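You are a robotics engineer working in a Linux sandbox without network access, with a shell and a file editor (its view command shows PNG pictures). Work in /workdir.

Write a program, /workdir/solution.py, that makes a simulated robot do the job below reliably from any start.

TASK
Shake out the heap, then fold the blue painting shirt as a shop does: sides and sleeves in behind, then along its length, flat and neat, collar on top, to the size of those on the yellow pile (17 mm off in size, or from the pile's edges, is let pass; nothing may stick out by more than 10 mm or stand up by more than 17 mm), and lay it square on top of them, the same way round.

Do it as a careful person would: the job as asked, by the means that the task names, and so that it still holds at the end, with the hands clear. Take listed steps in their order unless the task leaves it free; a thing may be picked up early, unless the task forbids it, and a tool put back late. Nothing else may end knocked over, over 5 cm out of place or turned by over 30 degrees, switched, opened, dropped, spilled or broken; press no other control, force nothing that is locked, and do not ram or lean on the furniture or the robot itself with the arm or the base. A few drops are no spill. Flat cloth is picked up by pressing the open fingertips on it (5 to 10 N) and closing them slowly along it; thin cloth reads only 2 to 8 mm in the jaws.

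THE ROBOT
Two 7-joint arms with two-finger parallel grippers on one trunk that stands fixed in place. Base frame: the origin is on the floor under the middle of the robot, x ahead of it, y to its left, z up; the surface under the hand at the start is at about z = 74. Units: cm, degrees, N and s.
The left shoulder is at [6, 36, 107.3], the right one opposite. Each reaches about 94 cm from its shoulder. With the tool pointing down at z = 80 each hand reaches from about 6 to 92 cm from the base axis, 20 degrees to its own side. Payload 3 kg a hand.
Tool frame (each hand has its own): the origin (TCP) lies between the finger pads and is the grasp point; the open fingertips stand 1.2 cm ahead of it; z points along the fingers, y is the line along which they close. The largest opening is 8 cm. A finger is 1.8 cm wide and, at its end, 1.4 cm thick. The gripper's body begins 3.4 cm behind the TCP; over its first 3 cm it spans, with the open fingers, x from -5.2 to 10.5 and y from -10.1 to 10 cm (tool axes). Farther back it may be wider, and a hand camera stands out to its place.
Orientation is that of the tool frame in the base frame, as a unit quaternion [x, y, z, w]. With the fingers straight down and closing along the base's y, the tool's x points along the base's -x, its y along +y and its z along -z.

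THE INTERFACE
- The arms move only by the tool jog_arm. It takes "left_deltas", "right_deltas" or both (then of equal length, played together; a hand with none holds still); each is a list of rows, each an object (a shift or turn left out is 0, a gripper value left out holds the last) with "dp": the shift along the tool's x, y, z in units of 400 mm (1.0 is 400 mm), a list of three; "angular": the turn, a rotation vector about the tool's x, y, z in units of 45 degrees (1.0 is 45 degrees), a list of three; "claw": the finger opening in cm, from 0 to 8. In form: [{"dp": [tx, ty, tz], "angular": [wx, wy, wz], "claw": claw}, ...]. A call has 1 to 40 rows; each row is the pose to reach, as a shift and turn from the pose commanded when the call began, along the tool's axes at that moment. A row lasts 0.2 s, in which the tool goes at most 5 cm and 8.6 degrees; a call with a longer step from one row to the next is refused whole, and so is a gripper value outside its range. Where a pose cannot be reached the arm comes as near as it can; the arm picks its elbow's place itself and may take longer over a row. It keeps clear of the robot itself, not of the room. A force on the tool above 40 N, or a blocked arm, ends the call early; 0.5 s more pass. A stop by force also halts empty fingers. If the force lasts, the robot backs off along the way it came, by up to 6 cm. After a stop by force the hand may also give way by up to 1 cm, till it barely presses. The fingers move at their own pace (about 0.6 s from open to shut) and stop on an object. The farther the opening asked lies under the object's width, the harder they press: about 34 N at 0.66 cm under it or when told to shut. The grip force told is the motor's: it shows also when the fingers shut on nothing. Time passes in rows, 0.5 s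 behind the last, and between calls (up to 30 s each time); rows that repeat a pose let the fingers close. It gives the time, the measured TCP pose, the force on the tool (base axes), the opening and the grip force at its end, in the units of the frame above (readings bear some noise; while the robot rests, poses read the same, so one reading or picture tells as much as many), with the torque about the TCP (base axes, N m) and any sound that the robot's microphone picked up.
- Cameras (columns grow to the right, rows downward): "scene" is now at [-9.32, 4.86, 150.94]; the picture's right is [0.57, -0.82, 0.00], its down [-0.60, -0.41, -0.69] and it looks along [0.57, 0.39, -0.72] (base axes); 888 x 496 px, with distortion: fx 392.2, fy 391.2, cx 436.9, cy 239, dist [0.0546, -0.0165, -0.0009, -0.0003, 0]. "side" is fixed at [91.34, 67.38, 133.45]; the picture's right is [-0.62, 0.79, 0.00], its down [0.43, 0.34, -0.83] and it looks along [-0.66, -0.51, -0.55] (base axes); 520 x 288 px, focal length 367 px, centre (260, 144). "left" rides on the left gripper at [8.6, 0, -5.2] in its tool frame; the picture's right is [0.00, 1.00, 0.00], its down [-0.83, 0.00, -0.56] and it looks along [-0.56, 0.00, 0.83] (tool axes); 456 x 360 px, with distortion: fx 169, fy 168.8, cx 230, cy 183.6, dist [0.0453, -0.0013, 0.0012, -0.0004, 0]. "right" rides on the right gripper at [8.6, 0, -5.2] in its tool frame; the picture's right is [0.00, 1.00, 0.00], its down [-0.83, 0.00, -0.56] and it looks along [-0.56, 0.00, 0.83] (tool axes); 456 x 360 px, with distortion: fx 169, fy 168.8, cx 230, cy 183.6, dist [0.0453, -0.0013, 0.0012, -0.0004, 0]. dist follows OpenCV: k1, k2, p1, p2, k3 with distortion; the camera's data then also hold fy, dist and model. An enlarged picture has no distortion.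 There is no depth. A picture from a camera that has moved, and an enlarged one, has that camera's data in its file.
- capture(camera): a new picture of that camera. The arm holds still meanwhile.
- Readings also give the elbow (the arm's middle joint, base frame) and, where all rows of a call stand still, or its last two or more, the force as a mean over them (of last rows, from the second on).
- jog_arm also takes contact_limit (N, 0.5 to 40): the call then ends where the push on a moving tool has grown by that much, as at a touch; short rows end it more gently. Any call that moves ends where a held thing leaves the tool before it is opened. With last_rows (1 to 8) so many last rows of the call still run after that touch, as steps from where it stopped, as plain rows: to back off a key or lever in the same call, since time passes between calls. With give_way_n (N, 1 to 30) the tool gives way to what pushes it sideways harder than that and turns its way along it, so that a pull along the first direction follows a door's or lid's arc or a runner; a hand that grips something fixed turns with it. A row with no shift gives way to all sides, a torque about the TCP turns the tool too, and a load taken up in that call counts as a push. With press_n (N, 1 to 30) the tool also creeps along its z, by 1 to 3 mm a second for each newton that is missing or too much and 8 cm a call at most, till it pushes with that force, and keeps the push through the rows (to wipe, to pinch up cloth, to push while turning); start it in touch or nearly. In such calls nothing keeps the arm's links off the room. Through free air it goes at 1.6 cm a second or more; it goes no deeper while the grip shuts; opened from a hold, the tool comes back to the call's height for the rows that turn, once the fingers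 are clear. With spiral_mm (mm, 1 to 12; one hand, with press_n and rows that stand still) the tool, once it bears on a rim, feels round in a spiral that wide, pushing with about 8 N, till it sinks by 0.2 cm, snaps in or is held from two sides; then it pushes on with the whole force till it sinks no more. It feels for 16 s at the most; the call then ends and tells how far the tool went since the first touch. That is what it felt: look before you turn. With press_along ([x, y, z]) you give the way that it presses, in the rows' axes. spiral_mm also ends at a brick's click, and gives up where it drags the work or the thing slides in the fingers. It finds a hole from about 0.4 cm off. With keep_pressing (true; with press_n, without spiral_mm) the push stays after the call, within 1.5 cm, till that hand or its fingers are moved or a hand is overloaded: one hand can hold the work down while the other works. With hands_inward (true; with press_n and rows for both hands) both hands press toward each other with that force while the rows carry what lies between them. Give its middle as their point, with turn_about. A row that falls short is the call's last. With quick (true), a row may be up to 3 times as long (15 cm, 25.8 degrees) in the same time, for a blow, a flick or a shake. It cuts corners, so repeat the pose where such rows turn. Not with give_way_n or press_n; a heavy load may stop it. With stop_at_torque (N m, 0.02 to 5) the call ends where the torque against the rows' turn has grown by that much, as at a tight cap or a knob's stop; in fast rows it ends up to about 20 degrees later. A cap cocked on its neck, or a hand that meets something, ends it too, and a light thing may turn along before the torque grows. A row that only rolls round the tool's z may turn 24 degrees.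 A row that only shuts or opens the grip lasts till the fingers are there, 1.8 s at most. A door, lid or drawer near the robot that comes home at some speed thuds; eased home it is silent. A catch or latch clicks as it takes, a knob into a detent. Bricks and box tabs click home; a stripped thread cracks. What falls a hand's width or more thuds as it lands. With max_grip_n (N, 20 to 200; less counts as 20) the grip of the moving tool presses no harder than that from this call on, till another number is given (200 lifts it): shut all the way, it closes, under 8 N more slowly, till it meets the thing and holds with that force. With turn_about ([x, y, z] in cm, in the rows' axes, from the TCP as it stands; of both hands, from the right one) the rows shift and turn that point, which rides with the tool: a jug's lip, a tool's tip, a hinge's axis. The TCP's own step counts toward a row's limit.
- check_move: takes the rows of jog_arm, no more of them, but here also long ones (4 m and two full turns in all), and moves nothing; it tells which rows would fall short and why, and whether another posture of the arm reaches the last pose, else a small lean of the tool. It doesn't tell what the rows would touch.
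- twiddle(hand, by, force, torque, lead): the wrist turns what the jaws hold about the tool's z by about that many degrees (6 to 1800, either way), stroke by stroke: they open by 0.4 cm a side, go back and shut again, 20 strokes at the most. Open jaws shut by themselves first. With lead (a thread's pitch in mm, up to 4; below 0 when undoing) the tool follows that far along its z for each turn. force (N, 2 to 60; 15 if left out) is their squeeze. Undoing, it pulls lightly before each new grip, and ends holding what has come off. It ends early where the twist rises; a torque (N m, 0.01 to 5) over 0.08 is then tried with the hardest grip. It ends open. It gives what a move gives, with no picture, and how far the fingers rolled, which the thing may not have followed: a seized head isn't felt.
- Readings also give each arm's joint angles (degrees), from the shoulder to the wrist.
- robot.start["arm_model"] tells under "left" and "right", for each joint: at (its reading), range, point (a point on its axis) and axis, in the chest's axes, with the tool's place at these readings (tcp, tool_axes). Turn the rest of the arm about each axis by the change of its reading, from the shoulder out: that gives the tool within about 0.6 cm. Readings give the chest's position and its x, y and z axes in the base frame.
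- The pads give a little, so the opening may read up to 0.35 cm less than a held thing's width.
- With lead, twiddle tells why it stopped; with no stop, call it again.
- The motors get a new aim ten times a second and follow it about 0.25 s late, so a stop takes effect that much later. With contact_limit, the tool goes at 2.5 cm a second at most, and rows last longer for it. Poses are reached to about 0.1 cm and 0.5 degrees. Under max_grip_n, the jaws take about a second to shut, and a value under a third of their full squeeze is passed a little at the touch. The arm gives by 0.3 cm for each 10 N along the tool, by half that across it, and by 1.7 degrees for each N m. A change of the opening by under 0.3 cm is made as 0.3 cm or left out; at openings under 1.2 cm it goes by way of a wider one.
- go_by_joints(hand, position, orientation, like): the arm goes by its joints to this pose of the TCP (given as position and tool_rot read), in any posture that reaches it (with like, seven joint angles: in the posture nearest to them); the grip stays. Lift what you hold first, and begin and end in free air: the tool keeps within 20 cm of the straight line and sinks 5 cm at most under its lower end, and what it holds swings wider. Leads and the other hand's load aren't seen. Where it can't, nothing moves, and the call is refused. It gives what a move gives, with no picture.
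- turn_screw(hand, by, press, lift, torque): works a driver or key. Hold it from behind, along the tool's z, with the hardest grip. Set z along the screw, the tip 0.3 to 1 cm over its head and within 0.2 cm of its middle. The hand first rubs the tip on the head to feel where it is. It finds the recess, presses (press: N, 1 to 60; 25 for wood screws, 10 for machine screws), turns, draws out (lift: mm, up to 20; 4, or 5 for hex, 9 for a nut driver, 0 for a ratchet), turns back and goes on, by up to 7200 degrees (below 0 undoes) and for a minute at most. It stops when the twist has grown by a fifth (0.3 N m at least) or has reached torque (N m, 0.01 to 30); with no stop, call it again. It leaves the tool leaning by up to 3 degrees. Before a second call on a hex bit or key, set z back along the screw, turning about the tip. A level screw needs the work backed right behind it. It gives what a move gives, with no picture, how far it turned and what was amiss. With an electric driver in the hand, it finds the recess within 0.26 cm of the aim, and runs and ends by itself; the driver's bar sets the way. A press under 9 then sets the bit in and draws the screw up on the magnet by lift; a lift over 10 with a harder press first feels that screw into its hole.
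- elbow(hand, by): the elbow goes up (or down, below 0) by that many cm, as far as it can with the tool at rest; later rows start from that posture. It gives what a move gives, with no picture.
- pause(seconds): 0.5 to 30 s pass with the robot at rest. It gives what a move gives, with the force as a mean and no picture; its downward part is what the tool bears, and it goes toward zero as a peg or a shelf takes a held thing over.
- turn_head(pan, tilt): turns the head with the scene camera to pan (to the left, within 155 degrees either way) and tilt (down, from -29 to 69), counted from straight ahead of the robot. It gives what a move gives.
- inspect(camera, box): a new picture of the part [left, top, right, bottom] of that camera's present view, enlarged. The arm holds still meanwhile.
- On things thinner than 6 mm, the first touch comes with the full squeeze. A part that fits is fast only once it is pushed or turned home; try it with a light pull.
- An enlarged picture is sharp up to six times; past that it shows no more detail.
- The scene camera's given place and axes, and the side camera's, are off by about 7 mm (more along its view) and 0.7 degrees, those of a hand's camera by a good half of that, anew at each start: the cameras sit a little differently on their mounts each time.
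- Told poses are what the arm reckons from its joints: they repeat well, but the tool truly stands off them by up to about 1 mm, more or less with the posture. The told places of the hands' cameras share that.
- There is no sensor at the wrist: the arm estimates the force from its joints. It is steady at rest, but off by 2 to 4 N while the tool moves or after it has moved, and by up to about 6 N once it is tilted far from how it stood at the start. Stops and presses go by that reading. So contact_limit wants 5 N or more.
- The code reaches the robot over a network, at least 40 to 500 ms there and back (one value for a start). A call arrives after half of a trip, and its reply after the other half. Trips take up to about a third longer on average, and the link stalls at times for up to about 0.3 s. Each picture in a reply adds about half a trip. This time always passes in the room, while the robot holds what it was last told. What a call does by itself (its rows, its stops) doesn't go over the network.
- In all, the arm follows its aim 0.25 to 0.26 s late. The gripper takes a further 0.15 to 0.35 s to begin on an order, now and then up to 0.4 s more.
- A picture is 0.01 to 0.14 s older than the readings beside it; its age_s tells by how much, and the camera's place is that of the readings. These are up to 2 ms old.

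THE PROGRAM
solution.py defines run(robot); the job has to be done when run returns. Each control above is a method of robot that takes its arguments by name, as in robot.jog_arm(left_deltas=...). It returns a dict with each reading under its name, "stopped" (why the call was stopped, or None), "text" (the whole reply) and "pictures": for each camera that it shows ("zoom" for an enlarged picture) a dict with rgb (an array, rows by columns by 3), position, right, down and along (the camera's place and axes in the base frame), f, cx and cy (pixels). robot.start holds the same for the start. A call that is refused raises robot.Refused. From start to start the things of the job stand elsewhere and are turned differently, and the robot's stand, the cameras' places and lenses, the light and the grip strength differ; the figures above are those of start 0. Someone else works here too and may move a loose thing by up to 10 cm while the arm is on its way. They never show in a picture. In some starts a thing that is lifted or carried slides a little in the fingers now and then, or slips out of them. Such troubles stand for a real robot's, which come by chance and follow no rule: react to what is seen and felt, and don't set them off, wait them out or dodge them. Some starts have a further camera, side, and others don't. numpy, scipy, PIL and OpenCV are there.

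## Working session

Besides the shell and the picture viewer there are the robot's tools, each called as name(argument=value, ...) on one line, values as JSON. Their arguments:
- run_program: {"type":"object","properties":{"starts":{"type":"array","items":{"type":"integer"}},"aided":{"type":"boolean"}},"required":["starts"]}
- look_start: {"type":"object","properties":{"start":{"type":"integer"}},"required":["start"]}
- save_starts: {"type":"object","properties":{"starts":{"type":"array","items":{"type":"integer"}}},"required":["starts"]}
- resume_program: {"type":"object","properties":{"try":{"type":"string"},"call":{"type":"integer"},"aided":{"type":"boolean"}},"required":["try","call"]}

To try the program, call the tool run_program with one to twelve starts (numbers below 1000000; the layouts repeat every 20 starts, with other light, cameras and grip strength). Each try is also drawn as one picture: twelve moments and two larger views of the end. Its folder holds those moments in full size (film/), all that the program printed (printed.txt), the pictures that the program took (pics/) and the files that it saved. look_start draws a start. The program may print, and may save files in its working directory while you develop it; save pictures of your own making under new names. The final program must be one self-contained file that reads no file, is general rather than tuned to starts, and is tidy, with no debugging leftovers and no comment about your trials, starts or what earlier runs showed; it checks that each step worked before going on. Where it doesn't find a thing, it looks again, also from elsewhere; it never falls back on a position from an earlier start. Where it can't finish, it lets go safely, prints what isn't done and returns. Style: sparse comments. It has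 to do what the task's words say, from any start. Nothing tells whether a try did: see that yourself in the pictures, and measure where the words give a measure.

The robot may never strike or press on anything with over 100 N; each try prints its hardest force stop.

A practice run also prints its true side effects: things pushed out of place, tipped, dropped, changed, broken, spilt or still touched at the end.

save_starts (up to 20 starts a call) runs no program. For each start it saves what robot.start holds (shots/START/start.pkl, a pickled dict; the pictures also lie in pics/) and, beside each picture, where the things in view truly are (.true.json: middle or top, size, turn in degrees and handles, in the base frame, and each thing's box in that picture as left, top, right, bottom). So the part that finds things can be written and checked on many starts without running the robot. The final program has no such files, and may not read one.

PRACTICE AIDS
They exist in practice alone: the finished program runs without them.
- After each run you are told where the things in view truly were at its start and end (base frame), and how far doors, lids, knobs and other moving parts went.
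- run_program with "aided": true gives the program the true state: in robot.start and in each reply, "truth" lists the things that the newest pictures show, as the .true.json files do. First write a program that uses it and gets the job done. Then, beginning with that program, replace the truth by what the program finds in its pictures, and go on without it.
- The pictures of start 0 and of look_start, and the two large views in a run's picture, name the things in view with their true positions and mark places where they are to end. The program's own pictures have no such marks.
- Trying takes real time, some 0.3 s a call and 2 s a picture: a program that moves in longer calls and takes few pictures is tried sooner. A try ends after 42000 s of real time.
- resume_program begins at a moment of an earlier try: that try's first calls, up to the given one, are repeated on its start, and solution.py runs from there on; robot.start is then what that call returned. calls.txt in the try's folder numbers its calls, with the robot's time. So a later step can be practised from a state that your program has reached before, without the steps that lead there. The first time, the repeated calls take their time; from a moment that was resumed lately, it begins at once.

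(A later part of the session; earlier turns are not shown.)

```bash
cd /workdir; ls; ls src; wc -l src/*.py; cat src/a_head.py src/c_motion.py
```

```text
dev
pics
runs
shots
solution.py
src
start0
a_head.py
b_vision.py
build.sh
c_motion.py
d_job.py
ed.py
mock2.py
t1.py
t2.py
t3.py
t4.py
tv.py
v.py
y_back.py
y_pat.py
y_place.py
z_dev.py
   49 src/a_head.py
  207 src/b_vision.py
  161 src/c_motion.py
  474 src/d_job.py
    4 src/ed.py
  126 src/mock2.py
   15 src/t1.py
   15 src/t2.py
    3 src/t3.py
    3 src/t4.py
   19 src/tv.py
   30 src/v.py
   25 src/y_back.py
   21 src/y_pat.py
   12 src/y_place.py
   82 src/z_dev.py
 1246 total
"""Shakes out the blue shirt, folds it like the yellow ones and lays it on their pile.

Lengths are in cm and angles in degrees, in the base frame. A hand's pose is the array
[x, y, z, yaw, lean_x, lean_y, opening]: at yaw 0 the fingers close along y and the camera is
toward -x; the lean points where the fingers point, and its length is their tilt.
"""
from contextlib import suppress
from itertools import product

import cv2
import numpy as np
from scipy import ndimage as ndi
from scipy.spatial.transform import Rotation

TABLE = 74.0
TIME_LIMIT = 520
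HANDS = ('left', 'right')
SHOULDER = {'left': np.array([6, 36, 107.3]), 'right': np.array([6, -36, 107.3])}
DOWN = Rotation.from_quat([0, 1, 0, 0])
HAND_CAMERA = np.array([8.6, 0, -5.2])
HAND_HULL = np.array([[10.4, 2, -3.9], [10.4, -2, -3.9], [3, 10, -3.7], [3, -10, -3.7],
                      [-3, 10, -3.7], [-3, -10, -3.7], [-5.2, 0, -3.4]])
ELBOW_UP = [0, 0, 0, 120, 0, 60, 0]
PARK = np.array([62., -20, 100, 20, 0, 0, 8])
WORK_AREA = np.array([60., 42])
CELL = 0.2
GRID = np.stack(np.meshgrid(np.arange(24, 104, CELL), np.arange(-24, 92, CELL), indexing='ij'), -1)


class Setback(Exception):
    """A step did not come out as planned."""


def unit(angle):
    return np.array([np.cos(np.radians(angle)), np.sin(np.radians(angle))])


def heading(vector):
    return np.degrees(np.arctan2(vector[1], vector[0]))


def near(angle, middle, period=360):
    return (angle - middle + period / 2) % period - period / 2 + middle


def norm(vector):
    return np.linalg.norm(vector, axis=-1)


# ---------------------------------------------------------------- moving

def attitude(pose):
    yaw, lean_x, lean_y = np.radians(pose[3:6])
    return Rotation.from_rotvec([lean_y, -lean_x, 0]) * Rotation.from_rotvec([0, 0, yaw]) * DOWN


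def tips_at(point, height, yaw, lean=(0, 0), opening=0.0):
    """The pose that has the fingertips around a point, with their lowest edge at this height."""
    pose = np.r_[point, 0, yaw, lean, opening].astype(float)
    axes = attitude(pose).as_matrix()
    pose[:2] -= 0.9 * axes[:2, 2]
    pose[2] = height + np.abs(axes[2]) @ (0.9, opening / 2 + 1.4, 1.2)
    return pose


def shifted(pose, way=(0, 0), up=0.0, opening=None):
    pose = pose + np.r_[way, up, 0, 0, 0, 0]
    if opening is not None:
        pose[6] = opening
    return pose


def stretch(hand, pose):
    """Distance from shoulder to wrist; the arm is straight at about 71.7."""
    axis = attitude(pose).apply([0, 0, 1])
    arm = pose[:3] - 21 * axis - SHOULDER[hand]
    return np.hypot(norm(arm - (arm @ axis) * axis) - 8.8, arm @ axis)


def outward(hand, point):
    return heading(point[:2] - SHOULDER[hand][:2])


def easy_yaw(hand, point, yaw):
    """Of the two yaws that close along the same line, the one in the middle of the wrist's range."""
    return near(yaw, outward(hand, point) + (30 if hand == 'right' else -30), 180)


def turn_between(a, b):
    return abs(b[3] - a[3]) + norm(b[4:6] - a[4:6])


class Arms:
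    """Moves the hands in step through keys: dicts of a pose per hand and, if wanted, a 'step' per row."""

    def __init__(self, robot):
        self.robot = robot
        self.pose = {hand: np.r_[np.zeros(6), robot.start[hand + '_grip_width']] for hand in HANDS}
        self.read(robot.start)

    def read(self, reply):
        self.state = reply
        for hand in HANDS:
            turn = Rotation.from_quat(reply[hand + '_tool_rot'])
            axis = turn.apply([0, 0, 1])
            lean = np.degrees(np.arctan2(norm(axis[:2]), -axis[2])) * unit(heading(axis))
            yaw = -(attitude(np.r_[0, 0, 0, 0, lean]).inv() * turn).as_rotvec(degrees=True)[2]
            old = self.pose[hand]
            self.pose[hand] = np.r_[reply[hand + '_position'], near(yaw, old[3]), lean, old[6]]

    def grip(self, hand):
        return self.state[hand + '_grip_width']

    def holds(self, hand):
        return self.pose[hand][6] == 0 and self.grip(hand) > 0.08

    def trace(self, keys, coarse=False):
        paths = {hand: [self.pose[hand]] for hand in HANDS if any(hand in key for key in keys)}
        for key in keys:
            step, turn = (30, 45) if coarse else (key.get('step', 4.6), 8.4)
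            legs = [(path, key.get(hand, path[-1])) for hand, path in paths.items()]
            count = max(int(max(norm(end[:3] - path[-1][:3]) / step, turn_between(path[-1], end) / turn)) + 1
                        for path, end in legs)
            for path, end in legs:
                leg = np.linspace(path[-1], end, count + 1)[1:]
                leg[:, 6] = end[6]
                path.extend(leg)
        return {hand: path[1:] for hand, path in paths.items()}

    def rows(self, paths):
        calls = {}
        for hand, path in paths.items():
            start = self.pose[hand]
            back, opening, turn = attitude(start).inv(), start[6], np.zeros(3)
            rows = calls[hand + '_deltas'] = []
            for pose in path:
                short = (back * attitude(pose)).as_rotvec(degrees=True)
                turn = min(short, short * (1 - 360 / max(norm(short), 1e-6)), key=lambda way: norm(way - turn))
                rows.append({'dp': (back.apply(pose[:3] - start[:3]) / 40).tolist(), 'angular': (turn / 45).tolist()})
                if pose[6] != opening:
                    opening = rows[-1]['claw'] = float(pose[6])
        return calls

    def reaches(self, keys):
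        paths = {hand: path[:40] for hand, path in self.trace(keys, coarse=True).items()}
        return 'every row is in reach' in self.robot.check_move(**self.rows(paths))['text']

    def jog(self, paths, **options):
        reply = self.robot.jog_arm(**self.rows(paths), **options)
        for hand, path in paths.items():
            self.pose[hand] = path[-1]
        self.read(reply)
        if reply['stopped']:
            raise Setback(f"a move was stopped: {reply['stopped']}")

    def move(self, *keys, holding=(), exact=True):
        paths = self.trace(keys)
        while any(paths.values()):
            count = max(1, min(sum(turn_between(self.pose[hand], pose) < 165 for pose in path[:40])
                               for hand, path in paths.items()))
            self.jog({hand: path[:count] for hand, path in paths.items()})
            for hand, path in paths.items():
                if exact and norm(self.pose[hand][:3] - path[count - 1][:3]) > 1.5:
                    raise Setback(f'the {hand} hand fell short')
            paths = {hand: path[count:] for hand, path in paths.items()}
        self.check(holding)

    def check(self, hands):
        for hand in hands:
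            if not self.holds(hand):
                raise Setback(f'the {hand} hand has no hold of the cloth')

    def shake(self, hands, depth, times):
        paths = {hand: [shifted(self.pose[hand], up=-depth), self.pose[hand]] * times + [self.pose[hand]] * 2
                 for hand in hands}
        self.jog(paths, quick=True)
        self.check(hands)

    def pinch(self, hands, force=7, slowly=False, creep=None):
        """Presses the open fingertips on the cloth and shuts them; creep keeps one finger where it is."""
        count = int((max(self.pose[hand][6] for hand in hands) - 1.2) / 0.5) if slowly else 0
        paths = {}
        for hand in hands:
            pose = self.pose[hand]
            way = (creep or {}).get(hand, np.zeros(2))
            openings = [pose[6]] * (2 if slowly else 3) + list(np.linspace(pose[6], 1.2, count + 1)[1:]) + [0]
            paths[hand] = [shifted(pose, way * (pose[6] - max(opening, 0.6)) / 2, 0, opening) for opening in openings]
        self.jog(paths, press_n=force)
        self.check(hands)

    def release(self, sweeps, opening=4.0, rise=8):
        """Opens, strokes the pinched ridge flat and rises."""
        low = {}
        for hand in sweeps:
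            pose = self.pose[hand]
            low[hand] = shifted(pose, up=abs(attitude(pose).as_matrix()[2, 1]) * opening / 2, opening=opening)
        self.move(low, *({hand: shifted(low[hand], sweep * part, up) for hand, sweep in sweeps.items()}
                         for part, up in ((0.5, 0), (1, 0), (1, rise))))

    def settle(self, hand, pose):
        """Goes to a pose by the joints if the arm has not got there, or only in a twisted posture."""
        joints = self.state[hand + '_joint angles']
        if abs(joints[2]) > 60 or abs(joints[4]) > 90 or norm(self.pose[hand][:3] - pose[:3]) > 1.5:
            with suppress(self.robot.Refused):
                reply = self.robot.go_by_joints(hand=hand, position=pose[:3].tolist(), like=ELBOW_UP,
                                                orientation=attitude(pose).as_quat().tolist())
                self.pose[hand] = pose
                self.read(reply)
```

```bash
cd /workdir; cat src/d_job.py
```

```text
# ---------------------------------------------------------------- the job

class Job:
    def __init__(self, robot):
        self.robot = robot
        self.arms = Arms(robot)
        self.camera_error = np.zeros(2)
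        self.front = self.pile = None

    # ---- room around the hands

    def surface(self, point, margin=0.0):
        return self.pile.top if self.pile and self.pile.distance(point) < margin else TABLE

    def clearance(self, pose):
        return min(point[2] - self.surface(point, 0.3) for point in pose[:3] + attitude(pose).apply(HAND_HULL))

    def carry(self, hand, point, height, yaw, lean=(0, 0)):
        """A pose for the closed hand, leaning as far as reach needs and high enough to touch nothing."""
        for extra in range(0, 70, 3):
            pose = tips_at(point, height, yaw, lean + extra * unit(outward(hand, point)))
            if stretch(hand, pose) < 70.2:
                break
        return shifted(pose, up=max(0, 0.5 - self.clearance(pose)))

    def grips(self, hand, point, yaw, opening, tilt=0, twists=(0, -15, 15, -30, 30)):
        """Poses that pinch at a point, best first; the hand tilts only about the line it closes along."""
        found = []
        for twist in twists:
            for limit, lean in product((70.7, 71.4), sorted(range(-34, 28), key=lambda lean: abs(lean - tilt))):
                pose = tips_at(point, self.surface(point) + 0.3, yaw + twist, lean * unit(yaw + twist), opening)
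                if stretch(hand, pose) < limit and self.clearance(pose) > 0:
                    found.append((abs(twist) + abs(lean - tilt) + 15 * limit, pose))
                    break
        return [pose for _, pose in sorted(found, key=lambda option: option[0])]

    def descend(self, plans, gap=0.7):
        """Brings the open hands down on the grips of the first plan that is in reach; returns its rest."""
        for grips, rest in plans:
            low = {hand: pose - np.r_[attitude(pose).apply([0, 0, gap]), 0, 0, 0, 0] for hand, pose in grips.items()}
            # The right hand gets under the left forearm before that comes down.
            high = {hand: shifted(pose, up=24 if hand == 'left' and len(low) > 1 else 7) for hand, pose in low.items()}
            for hand, pose in high.items():
                while stretch(hand, pose) > 71:
                    pose[:2] -= unit(outward(hand, pose))
            if self.arms.reaches([high, low, grips, *rest]):
                self.arms.move(high, low)
                return rest
        raise Setback('the hands cannot reach the next grip')

    def withdraw(self):
        """Takes the empty hands up and out of each other's way."""
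        left, right = (self.arms.pose[hand] for hand in HANDS)
        key = {'left': shifted(left, up=max(0, 96 - left[2]), opening=8)}
        if norm(right[:3] - PARK[:3]) > 3:
            key['right'] = shifted(right, (PARK[:2] - right[:2]) / 4, max(0, 88 - right[2]), 8)
        while stretch('left', key['left']) > 70.5:
            key['left'][:2] -= unit(outward('left', left))
        return key

    # ---- looking

    def look(self, point, height=48, yaw=0):
        """An enlarged picture by the left hand from above a point, with the right hand parked."""
        pose = np.r_[point, TABLE + height, yaw, -19 * unit(yaw), 8].astype(float)
        pose[:3] -= attitude(pose).apply(HAND_CAMERA)
        while stretch('left', pose) > 70:
            pose[:2] -= 0.5 * unit(outward('left', pose))
        self.arms.move(self.withdraw(), {'left': pose, 'right': PARK}, exact=False)
        self.arms.settle('right', PARK)
        self.arms.settle('left', pose)
        return self.corrected(self.robot.inspect(camera='left', box=[88, 8, 372, 232])['pictures']['zoom'])

    def corrected(self, picture):
        shift = self.camera_error @ [picture['right'], picture['down']]
        return dict(picture, position=np.asarray(picture['position']) + shift)

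    def wide_views(self):
        yield self.corrected(self.robot.capture(camera='left')['pictures']['left'])
        yield self.robot.capture(camera='scene')['pictures']['scene']

    def survey(self):
        """Finds the table's edge, the offset of the hand camera and the pile."""
        self.robot.turn_head(pan=28, tilt=40)
        turned, straight = (self.look(WORK_AREA - (3, 0), yaw=yaw) for yaw in (-180, 0))
        heaps = [find_cloth(picture, 'blue', find_table_front(straight), TABLE + 2) for picture in (turned, straight)]
        if all(heaps) and norm(heaps[0].centre - heaps[1].centre) < 2.5:
            error = (heaps[0].centre - heaps[1].centre) / 2
            self.camera_error = np.linalg.solve(np.array([straight['right'], straight['down']])[:, :2].T, error)
        self.front = find_table_front(self.corrected(straight))
        for wide in self.wide_views():
            rough = find_cloth(wide, 'yellow', self.front, TABLE + 3)
            if rough:
                close = self.look(rough.centre, 36)
                shape = find_cloth(close, 'yellow', self.front, TABLE + 3)
                if shape:
                    return self.measure_pile(close, find_height([wide, close], shape))
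        raise Setback('the yellow pile is not in view')

    def measure_pile(self, picture, top):
        for _ in range(3):
            shape = find_cloth(picture, 'yellow', self.front, top - 1.1)
            if shape and not shape.cut_off:
                self.pile = Pile(shape, top)
                return
            shape = shape or next(filter(None, (find_cloth(wide, 'yellow', self.front, top)
                                                for wide in self.wide_views())), None)
            if not shape:
                break
            picture = self.look(shape.centre, 38)
        raise Setback('the yellow pile is not in view')

    def see_pile(self):
        self.measure_pile(self.look(self.pile.centre, 36), self.pile.top)

    def see_shirt(self, point=WORK_AREA):
        for _ in range(3):
            shirt = find_cloth(self.look(point), 'blue', self.front)
            if shirt and not shirt.cut_off:
                return shirt
            rough = next(filter(None, (find_cloth(wide, 'blue', self.front) for wide in self.wide_views())), None)
            if not rough:
                break
            point = (rough.points.min(0) + rough.points.max(0)) / 2
        if not shirt:
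            raise Setback('the blue shirt is not in view')
        return shirt

    # ---- shaking out

    def pick(self, hand, tip, inward, gap=1.2):
        point = tip + 1.5 * unit(inward)
        yaw = easy_yaw(hand, point, inward + 90)
        grips = self.grips(hand, point, yaw, 5.5, twists=(0, -25, 25, -50, 50, -80, 80))
        self.descend((({hand: grip}, []) for grip in grips), gap)
        self.arms.pinch([hand])

    def trail(self, watch):
        """Shakes the shirt by the left hand and drags it out, so that its farthest tip trails behind."""
        start, end = np.array([self.front + 7.5, 24]), np.array([self.front + 29, 71])
        while self.pile.distance(start) < 9:
            start[1] += 1
        left = self.arms.pose['left']
        self.arms.move({'left': shifted(left, up=14)}, {'left': tips_at(start, TABLE + 57, 0, (15, 0))},
                       holding=['left'])
        self.arms.shake(['left'], 12, 3)
        keys = [{'left': tips_at(start + (end - start) * part, TABLE + height, 0), 'step': 4}
                for part, height in ((0.03, 51), (0.5, 24), (1, 3))]
        if watch:
            keys[-1]['right'] = np.r_[start + (2, -4), TABLE + 26, 55, 0, 0, 8]
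        self.arms.move(*keys, holding=['left'])
        return end

    def trailing_tip(self):
        for _ in range(2):
            held = self.arms.pose['left']
            shirt = find_cloth(self.robot.capture(camera='right')['pictures']['right'], 'blue', self.front)
            if not shirt:
                return None
            tip, inward = shirt.tip(lambda points: (points - held[:2]) @ unit(heading(held[:2] - shirt.centre) + 180), 0)
            if tip[0] > self.front + 2.5:
                return tip, inward
            self.arms.move({'left': shifted(held, (6, 0))}, holding=['left'])
        return None

    def shake_out(self, tip, inward, is_corner):
        """Gets the shirt by two opposite ends, shakes it and lays it down; returns where these ends lie."""
        for _ in range(4):
            self.pick('left', tip, inward, gap=1.2 if is_corner else 2)
            end = self.trail(watch=is_corner)
            found = is_corner and self.trailing_tip()
            if found and norm(found[0] - end) > 43 and norm(found[0] - SHOULDER['right'][:2]) < 81:
                self.pick('right', *found)
                return self.lay_diagonal()
            self.arms.release({'left': np.zeros(2)})
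            tip, inward = self.see_shirt(WORK_AREA + (-3, 5)).tip(lambda points: norm(points - end), self.front)
            is_corner = True
        raise Setback('the shirt stays bunched')

    def lay_diagonal(self):
        span = norm(self.arms.pose['left'][:2] - self.arms.pose['right'][:2]) - 3.5
        end = np.array([self.front + 3.5, 27])

        def hold(point, height, way=84):
            return {'right': self.carry('right', point, TABLE + height, 55, 12 * unit(55)),
                    'left': self.carry('left', point + span * unit(way), TABLE + height, 0)}

        self.arms.move(hold(end + (8, -1), 14, 70), hold(end + (14, -4), 42), holding=HANDS)
        self.arms.shake(HANDS, 12, 2)
        self.arms.move(hold(end + (27, -4), 34, 88), dict(hold(end, 2), step=3.5), holding=HANDS)
        self.arms.release({hand: np.zeros(2) for hand in HANDS})
        return end, end + span * unit(84)

    def hem_corner(self, shirt, collar, ends):
        """On the shirt as laid by its ends, the tip that is most likely a corner of the hem."""
        way = heading(ends[1] - ends[0])
        apex = shirt.farthest(unit(way - 90))
        if (apex - ends[0]) @ unit(way - 90) > 34:
            goal = apex
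        elif collar:
            goal = max(ends, key=lambda end: norm(end - collar.middle))
        else:
            goal = min(ends, key=lambda end: norm(end - apex))
        return shirt.tip(lambda points: points @ unit(heading(goal - shirt.centre)) - 0.3 * norm(points - goal), self.front)

    # ---- laying out by the shoulders

    def shoulder_hold(self, span, point, height, way, apart=8, lean=(0, 0)):
        return {'right': self.carry('right', point, TABLE + height, way, apart * unit(way) + lean),
                'left': self.carry('left', point + span * unit(way), TABLE + height, way - 180, -apart * unit(way))}

    def shoulder_plans(self, collar, right_near):
        right, left = sorted(collar.grips, key=lambda point: norm(point - right_near))
        way = near(heading(left - right), 100)
        show = np.array([self.front + 19.5, 25])
        rest = [self.shoulder_hold(collar.span, right, 8, way + np.clip(82 - way, -15, 15)),
                self.shoulder_hold(collar.span, (right + show) / 2, 27, (way + 2 * 82) / 3),
                self.shoulder_hold(collar.span, show, 47, 82)]
        return [({'right': r, 'left': l}, rest) for tilt in (6, 18)
                for r in self.grips('right', right, way, 4, tilt)[:3]
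                for l in self.grips('left', left, way - 180, 4, tilt)[:1]]

    def take_shoulders(self, plans):
        """Holds the shirt up by its shoulders and shakes it; tells whether its front faces the robot."""
        rest = self.descend(plans)
        self.arms.pinch(HANDS)
        self.arms.move(*rest, holding=HANDS)
        self.arms.shake(HANDS, 10, 2)
        picture = self.robot.capture(camera='scene')['pictures']['scene']
        left, right = (self.arms.pose[hand][:3] for hand in HANDS)
        chest = project(picture, np.array([left, right, right - (0, 0, 36), left - (0, 0, 36)]))
        inside = cv2.fillConvexPoly(np.zeros(picture['rgb'].shape[:2], np.uint8), chest.astype(np.int32), 1) > 0
        colours = balanced(np.log(picture['rgb'].astype(np.float32) + 8), ~inside)
        return count_spots(ndi.binary_dilation(inside, iterations=8) & (colours[..., 2] - colours[..., 0] > 0.45)) >= 4

    def turn_round(self, span):
        """Lays the shirt down crosswise, so that the hands can swap shoulders; returns the far one's place."""
        for y in np.arange(22, 34, 0.5):
            x = min(self.front + 4.5, SHOULDER['right'][0] + np.sqrt(82.5 ** 2 - (y + 36) ** 2) - span)
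            end = np.array([max(x, self.front + 2), y])
            if min(self.pile.distance(end + (along, 0)) for along in range(0, 26, 3)) > 6:
                break
        for way, lean in product((0, 10), (30, 45)):
            keys = [self.shoulder_hold(span, end + (0, back), height, way + turn, 8, lean * tilt * unit(80))
                    for back, height, turn, tilt in ((20, 38, 15, 1), (15, 19, 0, 1), (0, 2, 0, 0.3))]
            if self.arms.reaches(keys):
                self.arms.move(*keys, holding=HANDS)
                self.arms.release({hand: np.zeros(2) for hand in HANDS})
                return end + span * unit(way)
        raise Setback('the shirt cannot be turned round')

    def lay_flat(self, span):
        """Draws the shirt face up over the table's edge, then by the neck until the hem is on the table."""
        y = np.clip(self.pile.hull[:, 0, 1].max() + 5, 22, 29)
        end = np.array([SHOULDER['right'][0] + np.sqrt(84 ** 2 - (y + 36) ** 2), y])
        start = np.array([self.front - 5.5, y + 2.5])
        course = ((start, 45), (start, 31), (start + (end - start) * 0.65, 9), (end, 1.8))
        self.arms.move(*(dict(self.shoulder_hold(span, point, height, 87, 12), step=4) for point, height in course),
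                       holding=HANDS)
        self.arms.release({hand: np.zeros(2) for hand in HANDS}, rise=5)
        for _ in range(3):
            shirt = self.see_shirt(WORK_AREA - (0, 4))
            collar = find_collar(shirt, 0, 16)
            if not collar or abs(near(collar.facing, 0)) > 30:
                raise Setback('the shirt does not lie flat')
            if shirt.points[:, 0].min() > self.front + 1:
                return shirt, collar
            on_table = collar.middle[0] - self.front
            self.tug(collar.back - 1.5 * unit(collar.facing), max(2 * self.pile.length + 2.5 - on_table, 4))
        raise Setback('the hem hangs over the edge')

    def tug(self, point, distance):
        self.descend(({'left': grip}, []) for grip in self.grips('left', point, -90, 4))
        self.arms.pinch(['left'])
        self.arms.move(*(dict(left=self.carry('left', point + (distance * part, 0), TABLE + height, -90), step=2.5)
                         for part, height in ((0.2, 1.5), (0.8, 1.5), (1, 0.7))), holding=['left'])
        self.arms.release({'left': np.zeros(2)}, rise=6)

    # ---- folding

    def fold_behind(self, shirt, line, goal, side, heights, inward):
        """Lifts the shirt along a line from hem to shoulder and lays it again with the outer part under it."""
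        way = heading(line[1] - line[0])
        along = unit(way)
        hem = shirt.rim(np.mean(line, axis=0), -along) + 3.3 * along
        shoulder = shirt.rim(np.mean(line, axis=0), along) - 1.3 * along
        span = norm(shoulder - hem) + 0.6
        end, end_way = goal(hem, way)
        out = unit(end_way + 90 * side)
        # The hem has less to lay under than the sleeve, so its hand need not go as far.
        swing = inward
        while norm(end - swing * out - SHOULDER['right'][:2]) > 90 and swing > 10:
            swing -= 1
        top, top_way = end - swing * out, end_way - side * np.degrees(np.arcsin((inward - swing) / span))

        def hold(point, lifts, way, twist, right, left=0):
            far = point + np.sqrt(span ** 2 - (lifts[1] - lifts[0]) ** 2) * unit(way)
            return {'right': self.carry('right', point, TABLE + lifts[0], way + twist, right * unit(way + 90)),
                    'left': self.carry('left', far, TABLE + lifts[1], way, left * unit(way + 90))}

        def plans():
            for low, (right, left) in product((10, 20, 27), ((15, 0), (45, 10), (45, -20))):
                for grip, other in product(self.grips('right', hem - 1.6 * along, way + 85, 3.8, low)[:1],
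                                           self.grips('left', shoulder, way, 3.5)[:1]):
                    twist = grip[3] - way
                    yield {'right': grip, 'left': other}, [
                        hold(hem - out, (3, 3), way, twist, low),
                        hold((hem + top) / 2, 0.75 * np.array(heights), (way + top_way) / 2, twist,
                             (low + right) / 2, left / 2),
                        hold(top, heights, top_way, twist, right, left),
                        dict(hold(end - 7 * out, (4, 5), end_way, twist, low), step=3),
                        dict(hold(end, (1.3, 1.3), end_way, twist, low), step=2)]

        rest = self.descend(plans())
        self.arms.pinch(HANDS, 9, slowly=True, creep={'right': along})
        self.arms.move(*rest, holding=HANDS)
        self.arms.release({'left': 2 * out, 'right': -2 * unit(end_way)}, 3.5)

    def strip_site(self):
        """Hem corner and direction for the first folded edge: clear of the pile, and near the right arm."""
        pile, sites = self.pile, []
        for way, y in product(range(0, 16, 2), np.arange(20, 32, 0.25)):
            along, across = unit(way), unit(way + 90)
            corner = np.array([self.front + 2.2 + pile.width * along[1], y])
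            if min(pile.distance(corner + a * along) for a in range(0, 46, 2)) > 1.3:
                hem, middle = (norm(corner + a * along + b * across - SHOULDER['right'][:2])
                               for a, b in ((2, pile.width - 1.5), (pile.length - 2, 2)))
                sites.append((max(hem - 3, middle), way, corner))
        if not sites:
            raise Setback('there is no room beside the pile')
        _, way, corner = min(sites, key=lambda site: site[0])
        return corner, way

    def fold_sides(self, shirt, collar):
        width = self.pile.width
        way = heading(collar.middle - shirt.centre)
        corners = [shirt.farthest(unit(way + turn)) for turn in (135, -135)]
        hem = np.mean(corners, axis=0)
        way, length = heading(collar.middle - hem), norm(collar.middle - hem)
        if norm(corners[0] - corners[1]) < 1.45 * width or length < 1.75 * self.pile.length:
            raise Setback('the shirt does not lie flat')
        if count_spots(shirt.plain) < 4:
            raise Setback('the shirt lies face down')
        along, across = unit(way), unit(way + 90)
        corner, site = self.strip_site()
        # The sides go in farther at the hem, so that the lower half will lie hidden under the upper.
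        line = [hem - (width / 2 - 2.3) * across, collar.middle - (width / 2 - 0.4) * across]
        goal = corner + 3.3 * unit(site) + 1.2 * unit(site + 90), site
        self.fold_behind(shirt, line, lambda *_: goal, -1, (16, 24), 27)

        shirt = self.see_shirt(corner + 23 * unit(site) + 12 * unit(site + 90))
        point, facing = shirt.side(site - 90)
        along, across = unit(facing + 90), -unit(facing)
        if np.percentile((shirt.points - point) @ across, 0.2) < -1:
            raise Setback('the first side is not folded in')
        point = point + along * ((shirt.centre - point) @ along)
        line = [point - 20 * along + (width - 4.2) * across, point + 20 * along + (width - 0.2) * across]
        self.fold_behind(shirt, line, lambda hem, way: (hem + 0.5 * across, way), 1, (12, 18), 15)
        return point + width / 2 * across, facing + 92

    def measure_strip(self, middle, way):
        """The middle of the line for the last fold, the strip's direction and its width there."""
        shirt = self.see_shirt(middle)
        (a, facing_a), (b, facing_b) = shirt.side(way - 90), shirt.side(way + 90)
        way = (facing_a + facing_b) / 2
        along, across = unit(way), unit(way + 90)
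        local = (shirt.outline - (a + b) / 2) @ np.array([along, across]).T
        if abs(np.ptp(local[:, 1]) - self.pile.width) > 3.6:
            raise Setback('the sides are not folded to the size of the pile')
        middle = (a + b) / 2 + (local[:, 0].max() - self.pile.length - 0.9) * along
        a, b = shirt.rim(middle, -across), shirt.rim(middle, across)
        return (a + b) / 2, way, norm(b - a)

    def lay_on_pile(self, middle, way, width):
        """Lifts the strip by its middle and lays it on the pile with the lower half under the collar's half."""
        pile, reach = self.pile, width / 2 - 4.2
        ahead = unit(pile.facing)

        def hold(point, height, way, twist, lean, apart):
            across = unit(way + 90)
            return {'right': self.carry('right', point - (reach + 0.2) * across, height, way + 90 + twist,
                                        apart[0] * across + lean * unit(way)),
                    'left': self.carry('left', point + (reach + 0.2) * across, height, way - 90,
                                       -apart[1] * across + lean * unit(way))}

        def plans():
            rights = self.grips('right', middle - reach * unit(way + 90), way + 90, 7.2, 15, (0, -10, -20, -35, 15))
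            for (lean, last), right in product(((25, 35), (25, 22), (15, 10)), rights[:3]):
                twist, tilt = right[3] - way - 90, norm(right[4:6])
                apart = (tilt, np.clip(34 - tilt, 8, 24))
                rest = [hold(middle, TABLE + 5, way, twist, 0, apart),
                        hold(middle, pile.top + 25, way, twist, lean / 2, (17, 17))]
                for place, height, tip, step in ((pile.length / 2, 25, lean, 4), (pile.length / 2 + 1.3, 21, lean, 3),
                                                 (-3, 6.5, lean, 3), (2.4 - pile.length / 2, 1.3, last, 2)):
                    rest.append(dict(hold(pile.centre + place * ahead, pile.top + height, pile.facing, twist / 2, tip,
                                          (17, 17)), step=step))
                for left in self.grips('left', middle + reach * unit(way + 90), way - 90, 7.2, apart[1])[:1]:
                    yield {'right': right, 'left': left}, rest

        rest = self.descend(plans())
        self.arms.pinch(HANDS, 10, slowly=True)
        self.arms.move(*rest[:3], holding=HANDS)
        self.arms.move(*rest[3:], holding=HANDS)
        held = dict(self.arms.pose)
        self.arms.move(*({hand: shifted(held[hand], -back * ahead, up, 3) for hand in HANDS}
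                         for back, up in ((0, 0.5), (1.5, 1), (3, 2), (4, 9))))

    def check_result(self):
        pile = self.pile
        shirt = find_cloth(self.look(pile.centre, 36), 'blue', self.front, pile.top + 1)
        if not shirt:
            return 'the shirt is not on the pile'
        local = (shirt.outline - pile.centre) @ np.array([unit(pile.facing), unit(pile.facing + 90)]).T
        over = np.r_[local.max(0), -local.min(0)] - np.tile([pile.length, pile.width], 2) / 2
        if np.abs(over).max() > 1.7 or np.abs(over[:2] + over[2:]).max() > 1.7:
            return f'the edges lie {np.round(over, 1)} cm off those of the pile'
        return None

    # ---- the whole

    def let_go(self):
        """Puts down whatever the hands hold, on the free part of the table."""
        held = [hand for hand in HANDS if self.arms.holds(hand)]
        pose = dict(self.arms.pose)
        free = {hand: shifted(pose[hand], up=max(0, 86 - pose[hand][2]), opening=8) for hand in HANDS if hand not in held}
        if free:
            self.arms.move(free)
        if held and max(pose[hand][2] for hand in held) > self.surface(pose[held[0]], -99) + 5:
            way = np.array([48, 27 if 'right' in held else 45]) - pose[held[-1]][:2]
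            away = {'right': PARK} if held == ['left'] else {'left': np.r_[55, 62, 105, 0, 0, 0, 8.]} if held == ['right'] else {}
            self.arms.move(dict(away, **{hand: shifted(pose[hand], up=max(0, 100 - pose[hand][2])) for hand in held}),
                           *({hand: self.carry(hand, pose[hand][:2] + way, TABLE + height, pose[hand][3]) for hand in held}
                             for height in (34, 8)))
        if held:
            self.arms.release({hand: np.zeros(2) for hand in held})

    def work(self):
        ends, right_near = None, None
        while self.arms.state['time_s'] < TIME_LIMIT:
            try:
                shirt = self.see_shirt()
                collar = find_collar(shirt, 6.3, 7)
                plans = collar and self.shoulder_plans(collar, SHOULDER['right'][:2] if right_near is None else right_near)
                known, ends, right_near = ends, None, None
                if not plans and known:
                    ends = self.shake_out(*self.hem_corner(shirt, collar, known), is_corner=True)
                elif not plans:
                    ends = self.shake_out(*shirt.tip(lambda points: norm(points - shirt.centre), self.front), is_corner=False)
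                elif not self.take_shoulders(plans):
                    right_near = self.turn_round(collar.span)
                else:
                    middle, way = self.fold_sides(*self.lay_flat(collar.span))
                    self.see_pile()
                    self.lay_on_pile(*self.measure_strip(middle, way))
                    return self.check_result()
            except Setback as setback:
                print(f'Starting again, as {setback}.')
                self.let_go()
        return 'the shirt could not be laid out and folded in time'


def run(robot):
    job = Job(robot)
    try:
        job.survey()
        fault = job.work()
    except (Setback, robot.Refused) as trouble:
        fault = str(trouble)
    if fault:
        with suppress(Setback, robot.Refused):
            job.let_go()
        with suppress(Setback, robot.Refused):
            job.arms.move(job.withdraw())
    print(f'Not done: {fault}.' if fault else 'The folded shirt lies on the pile.')
```

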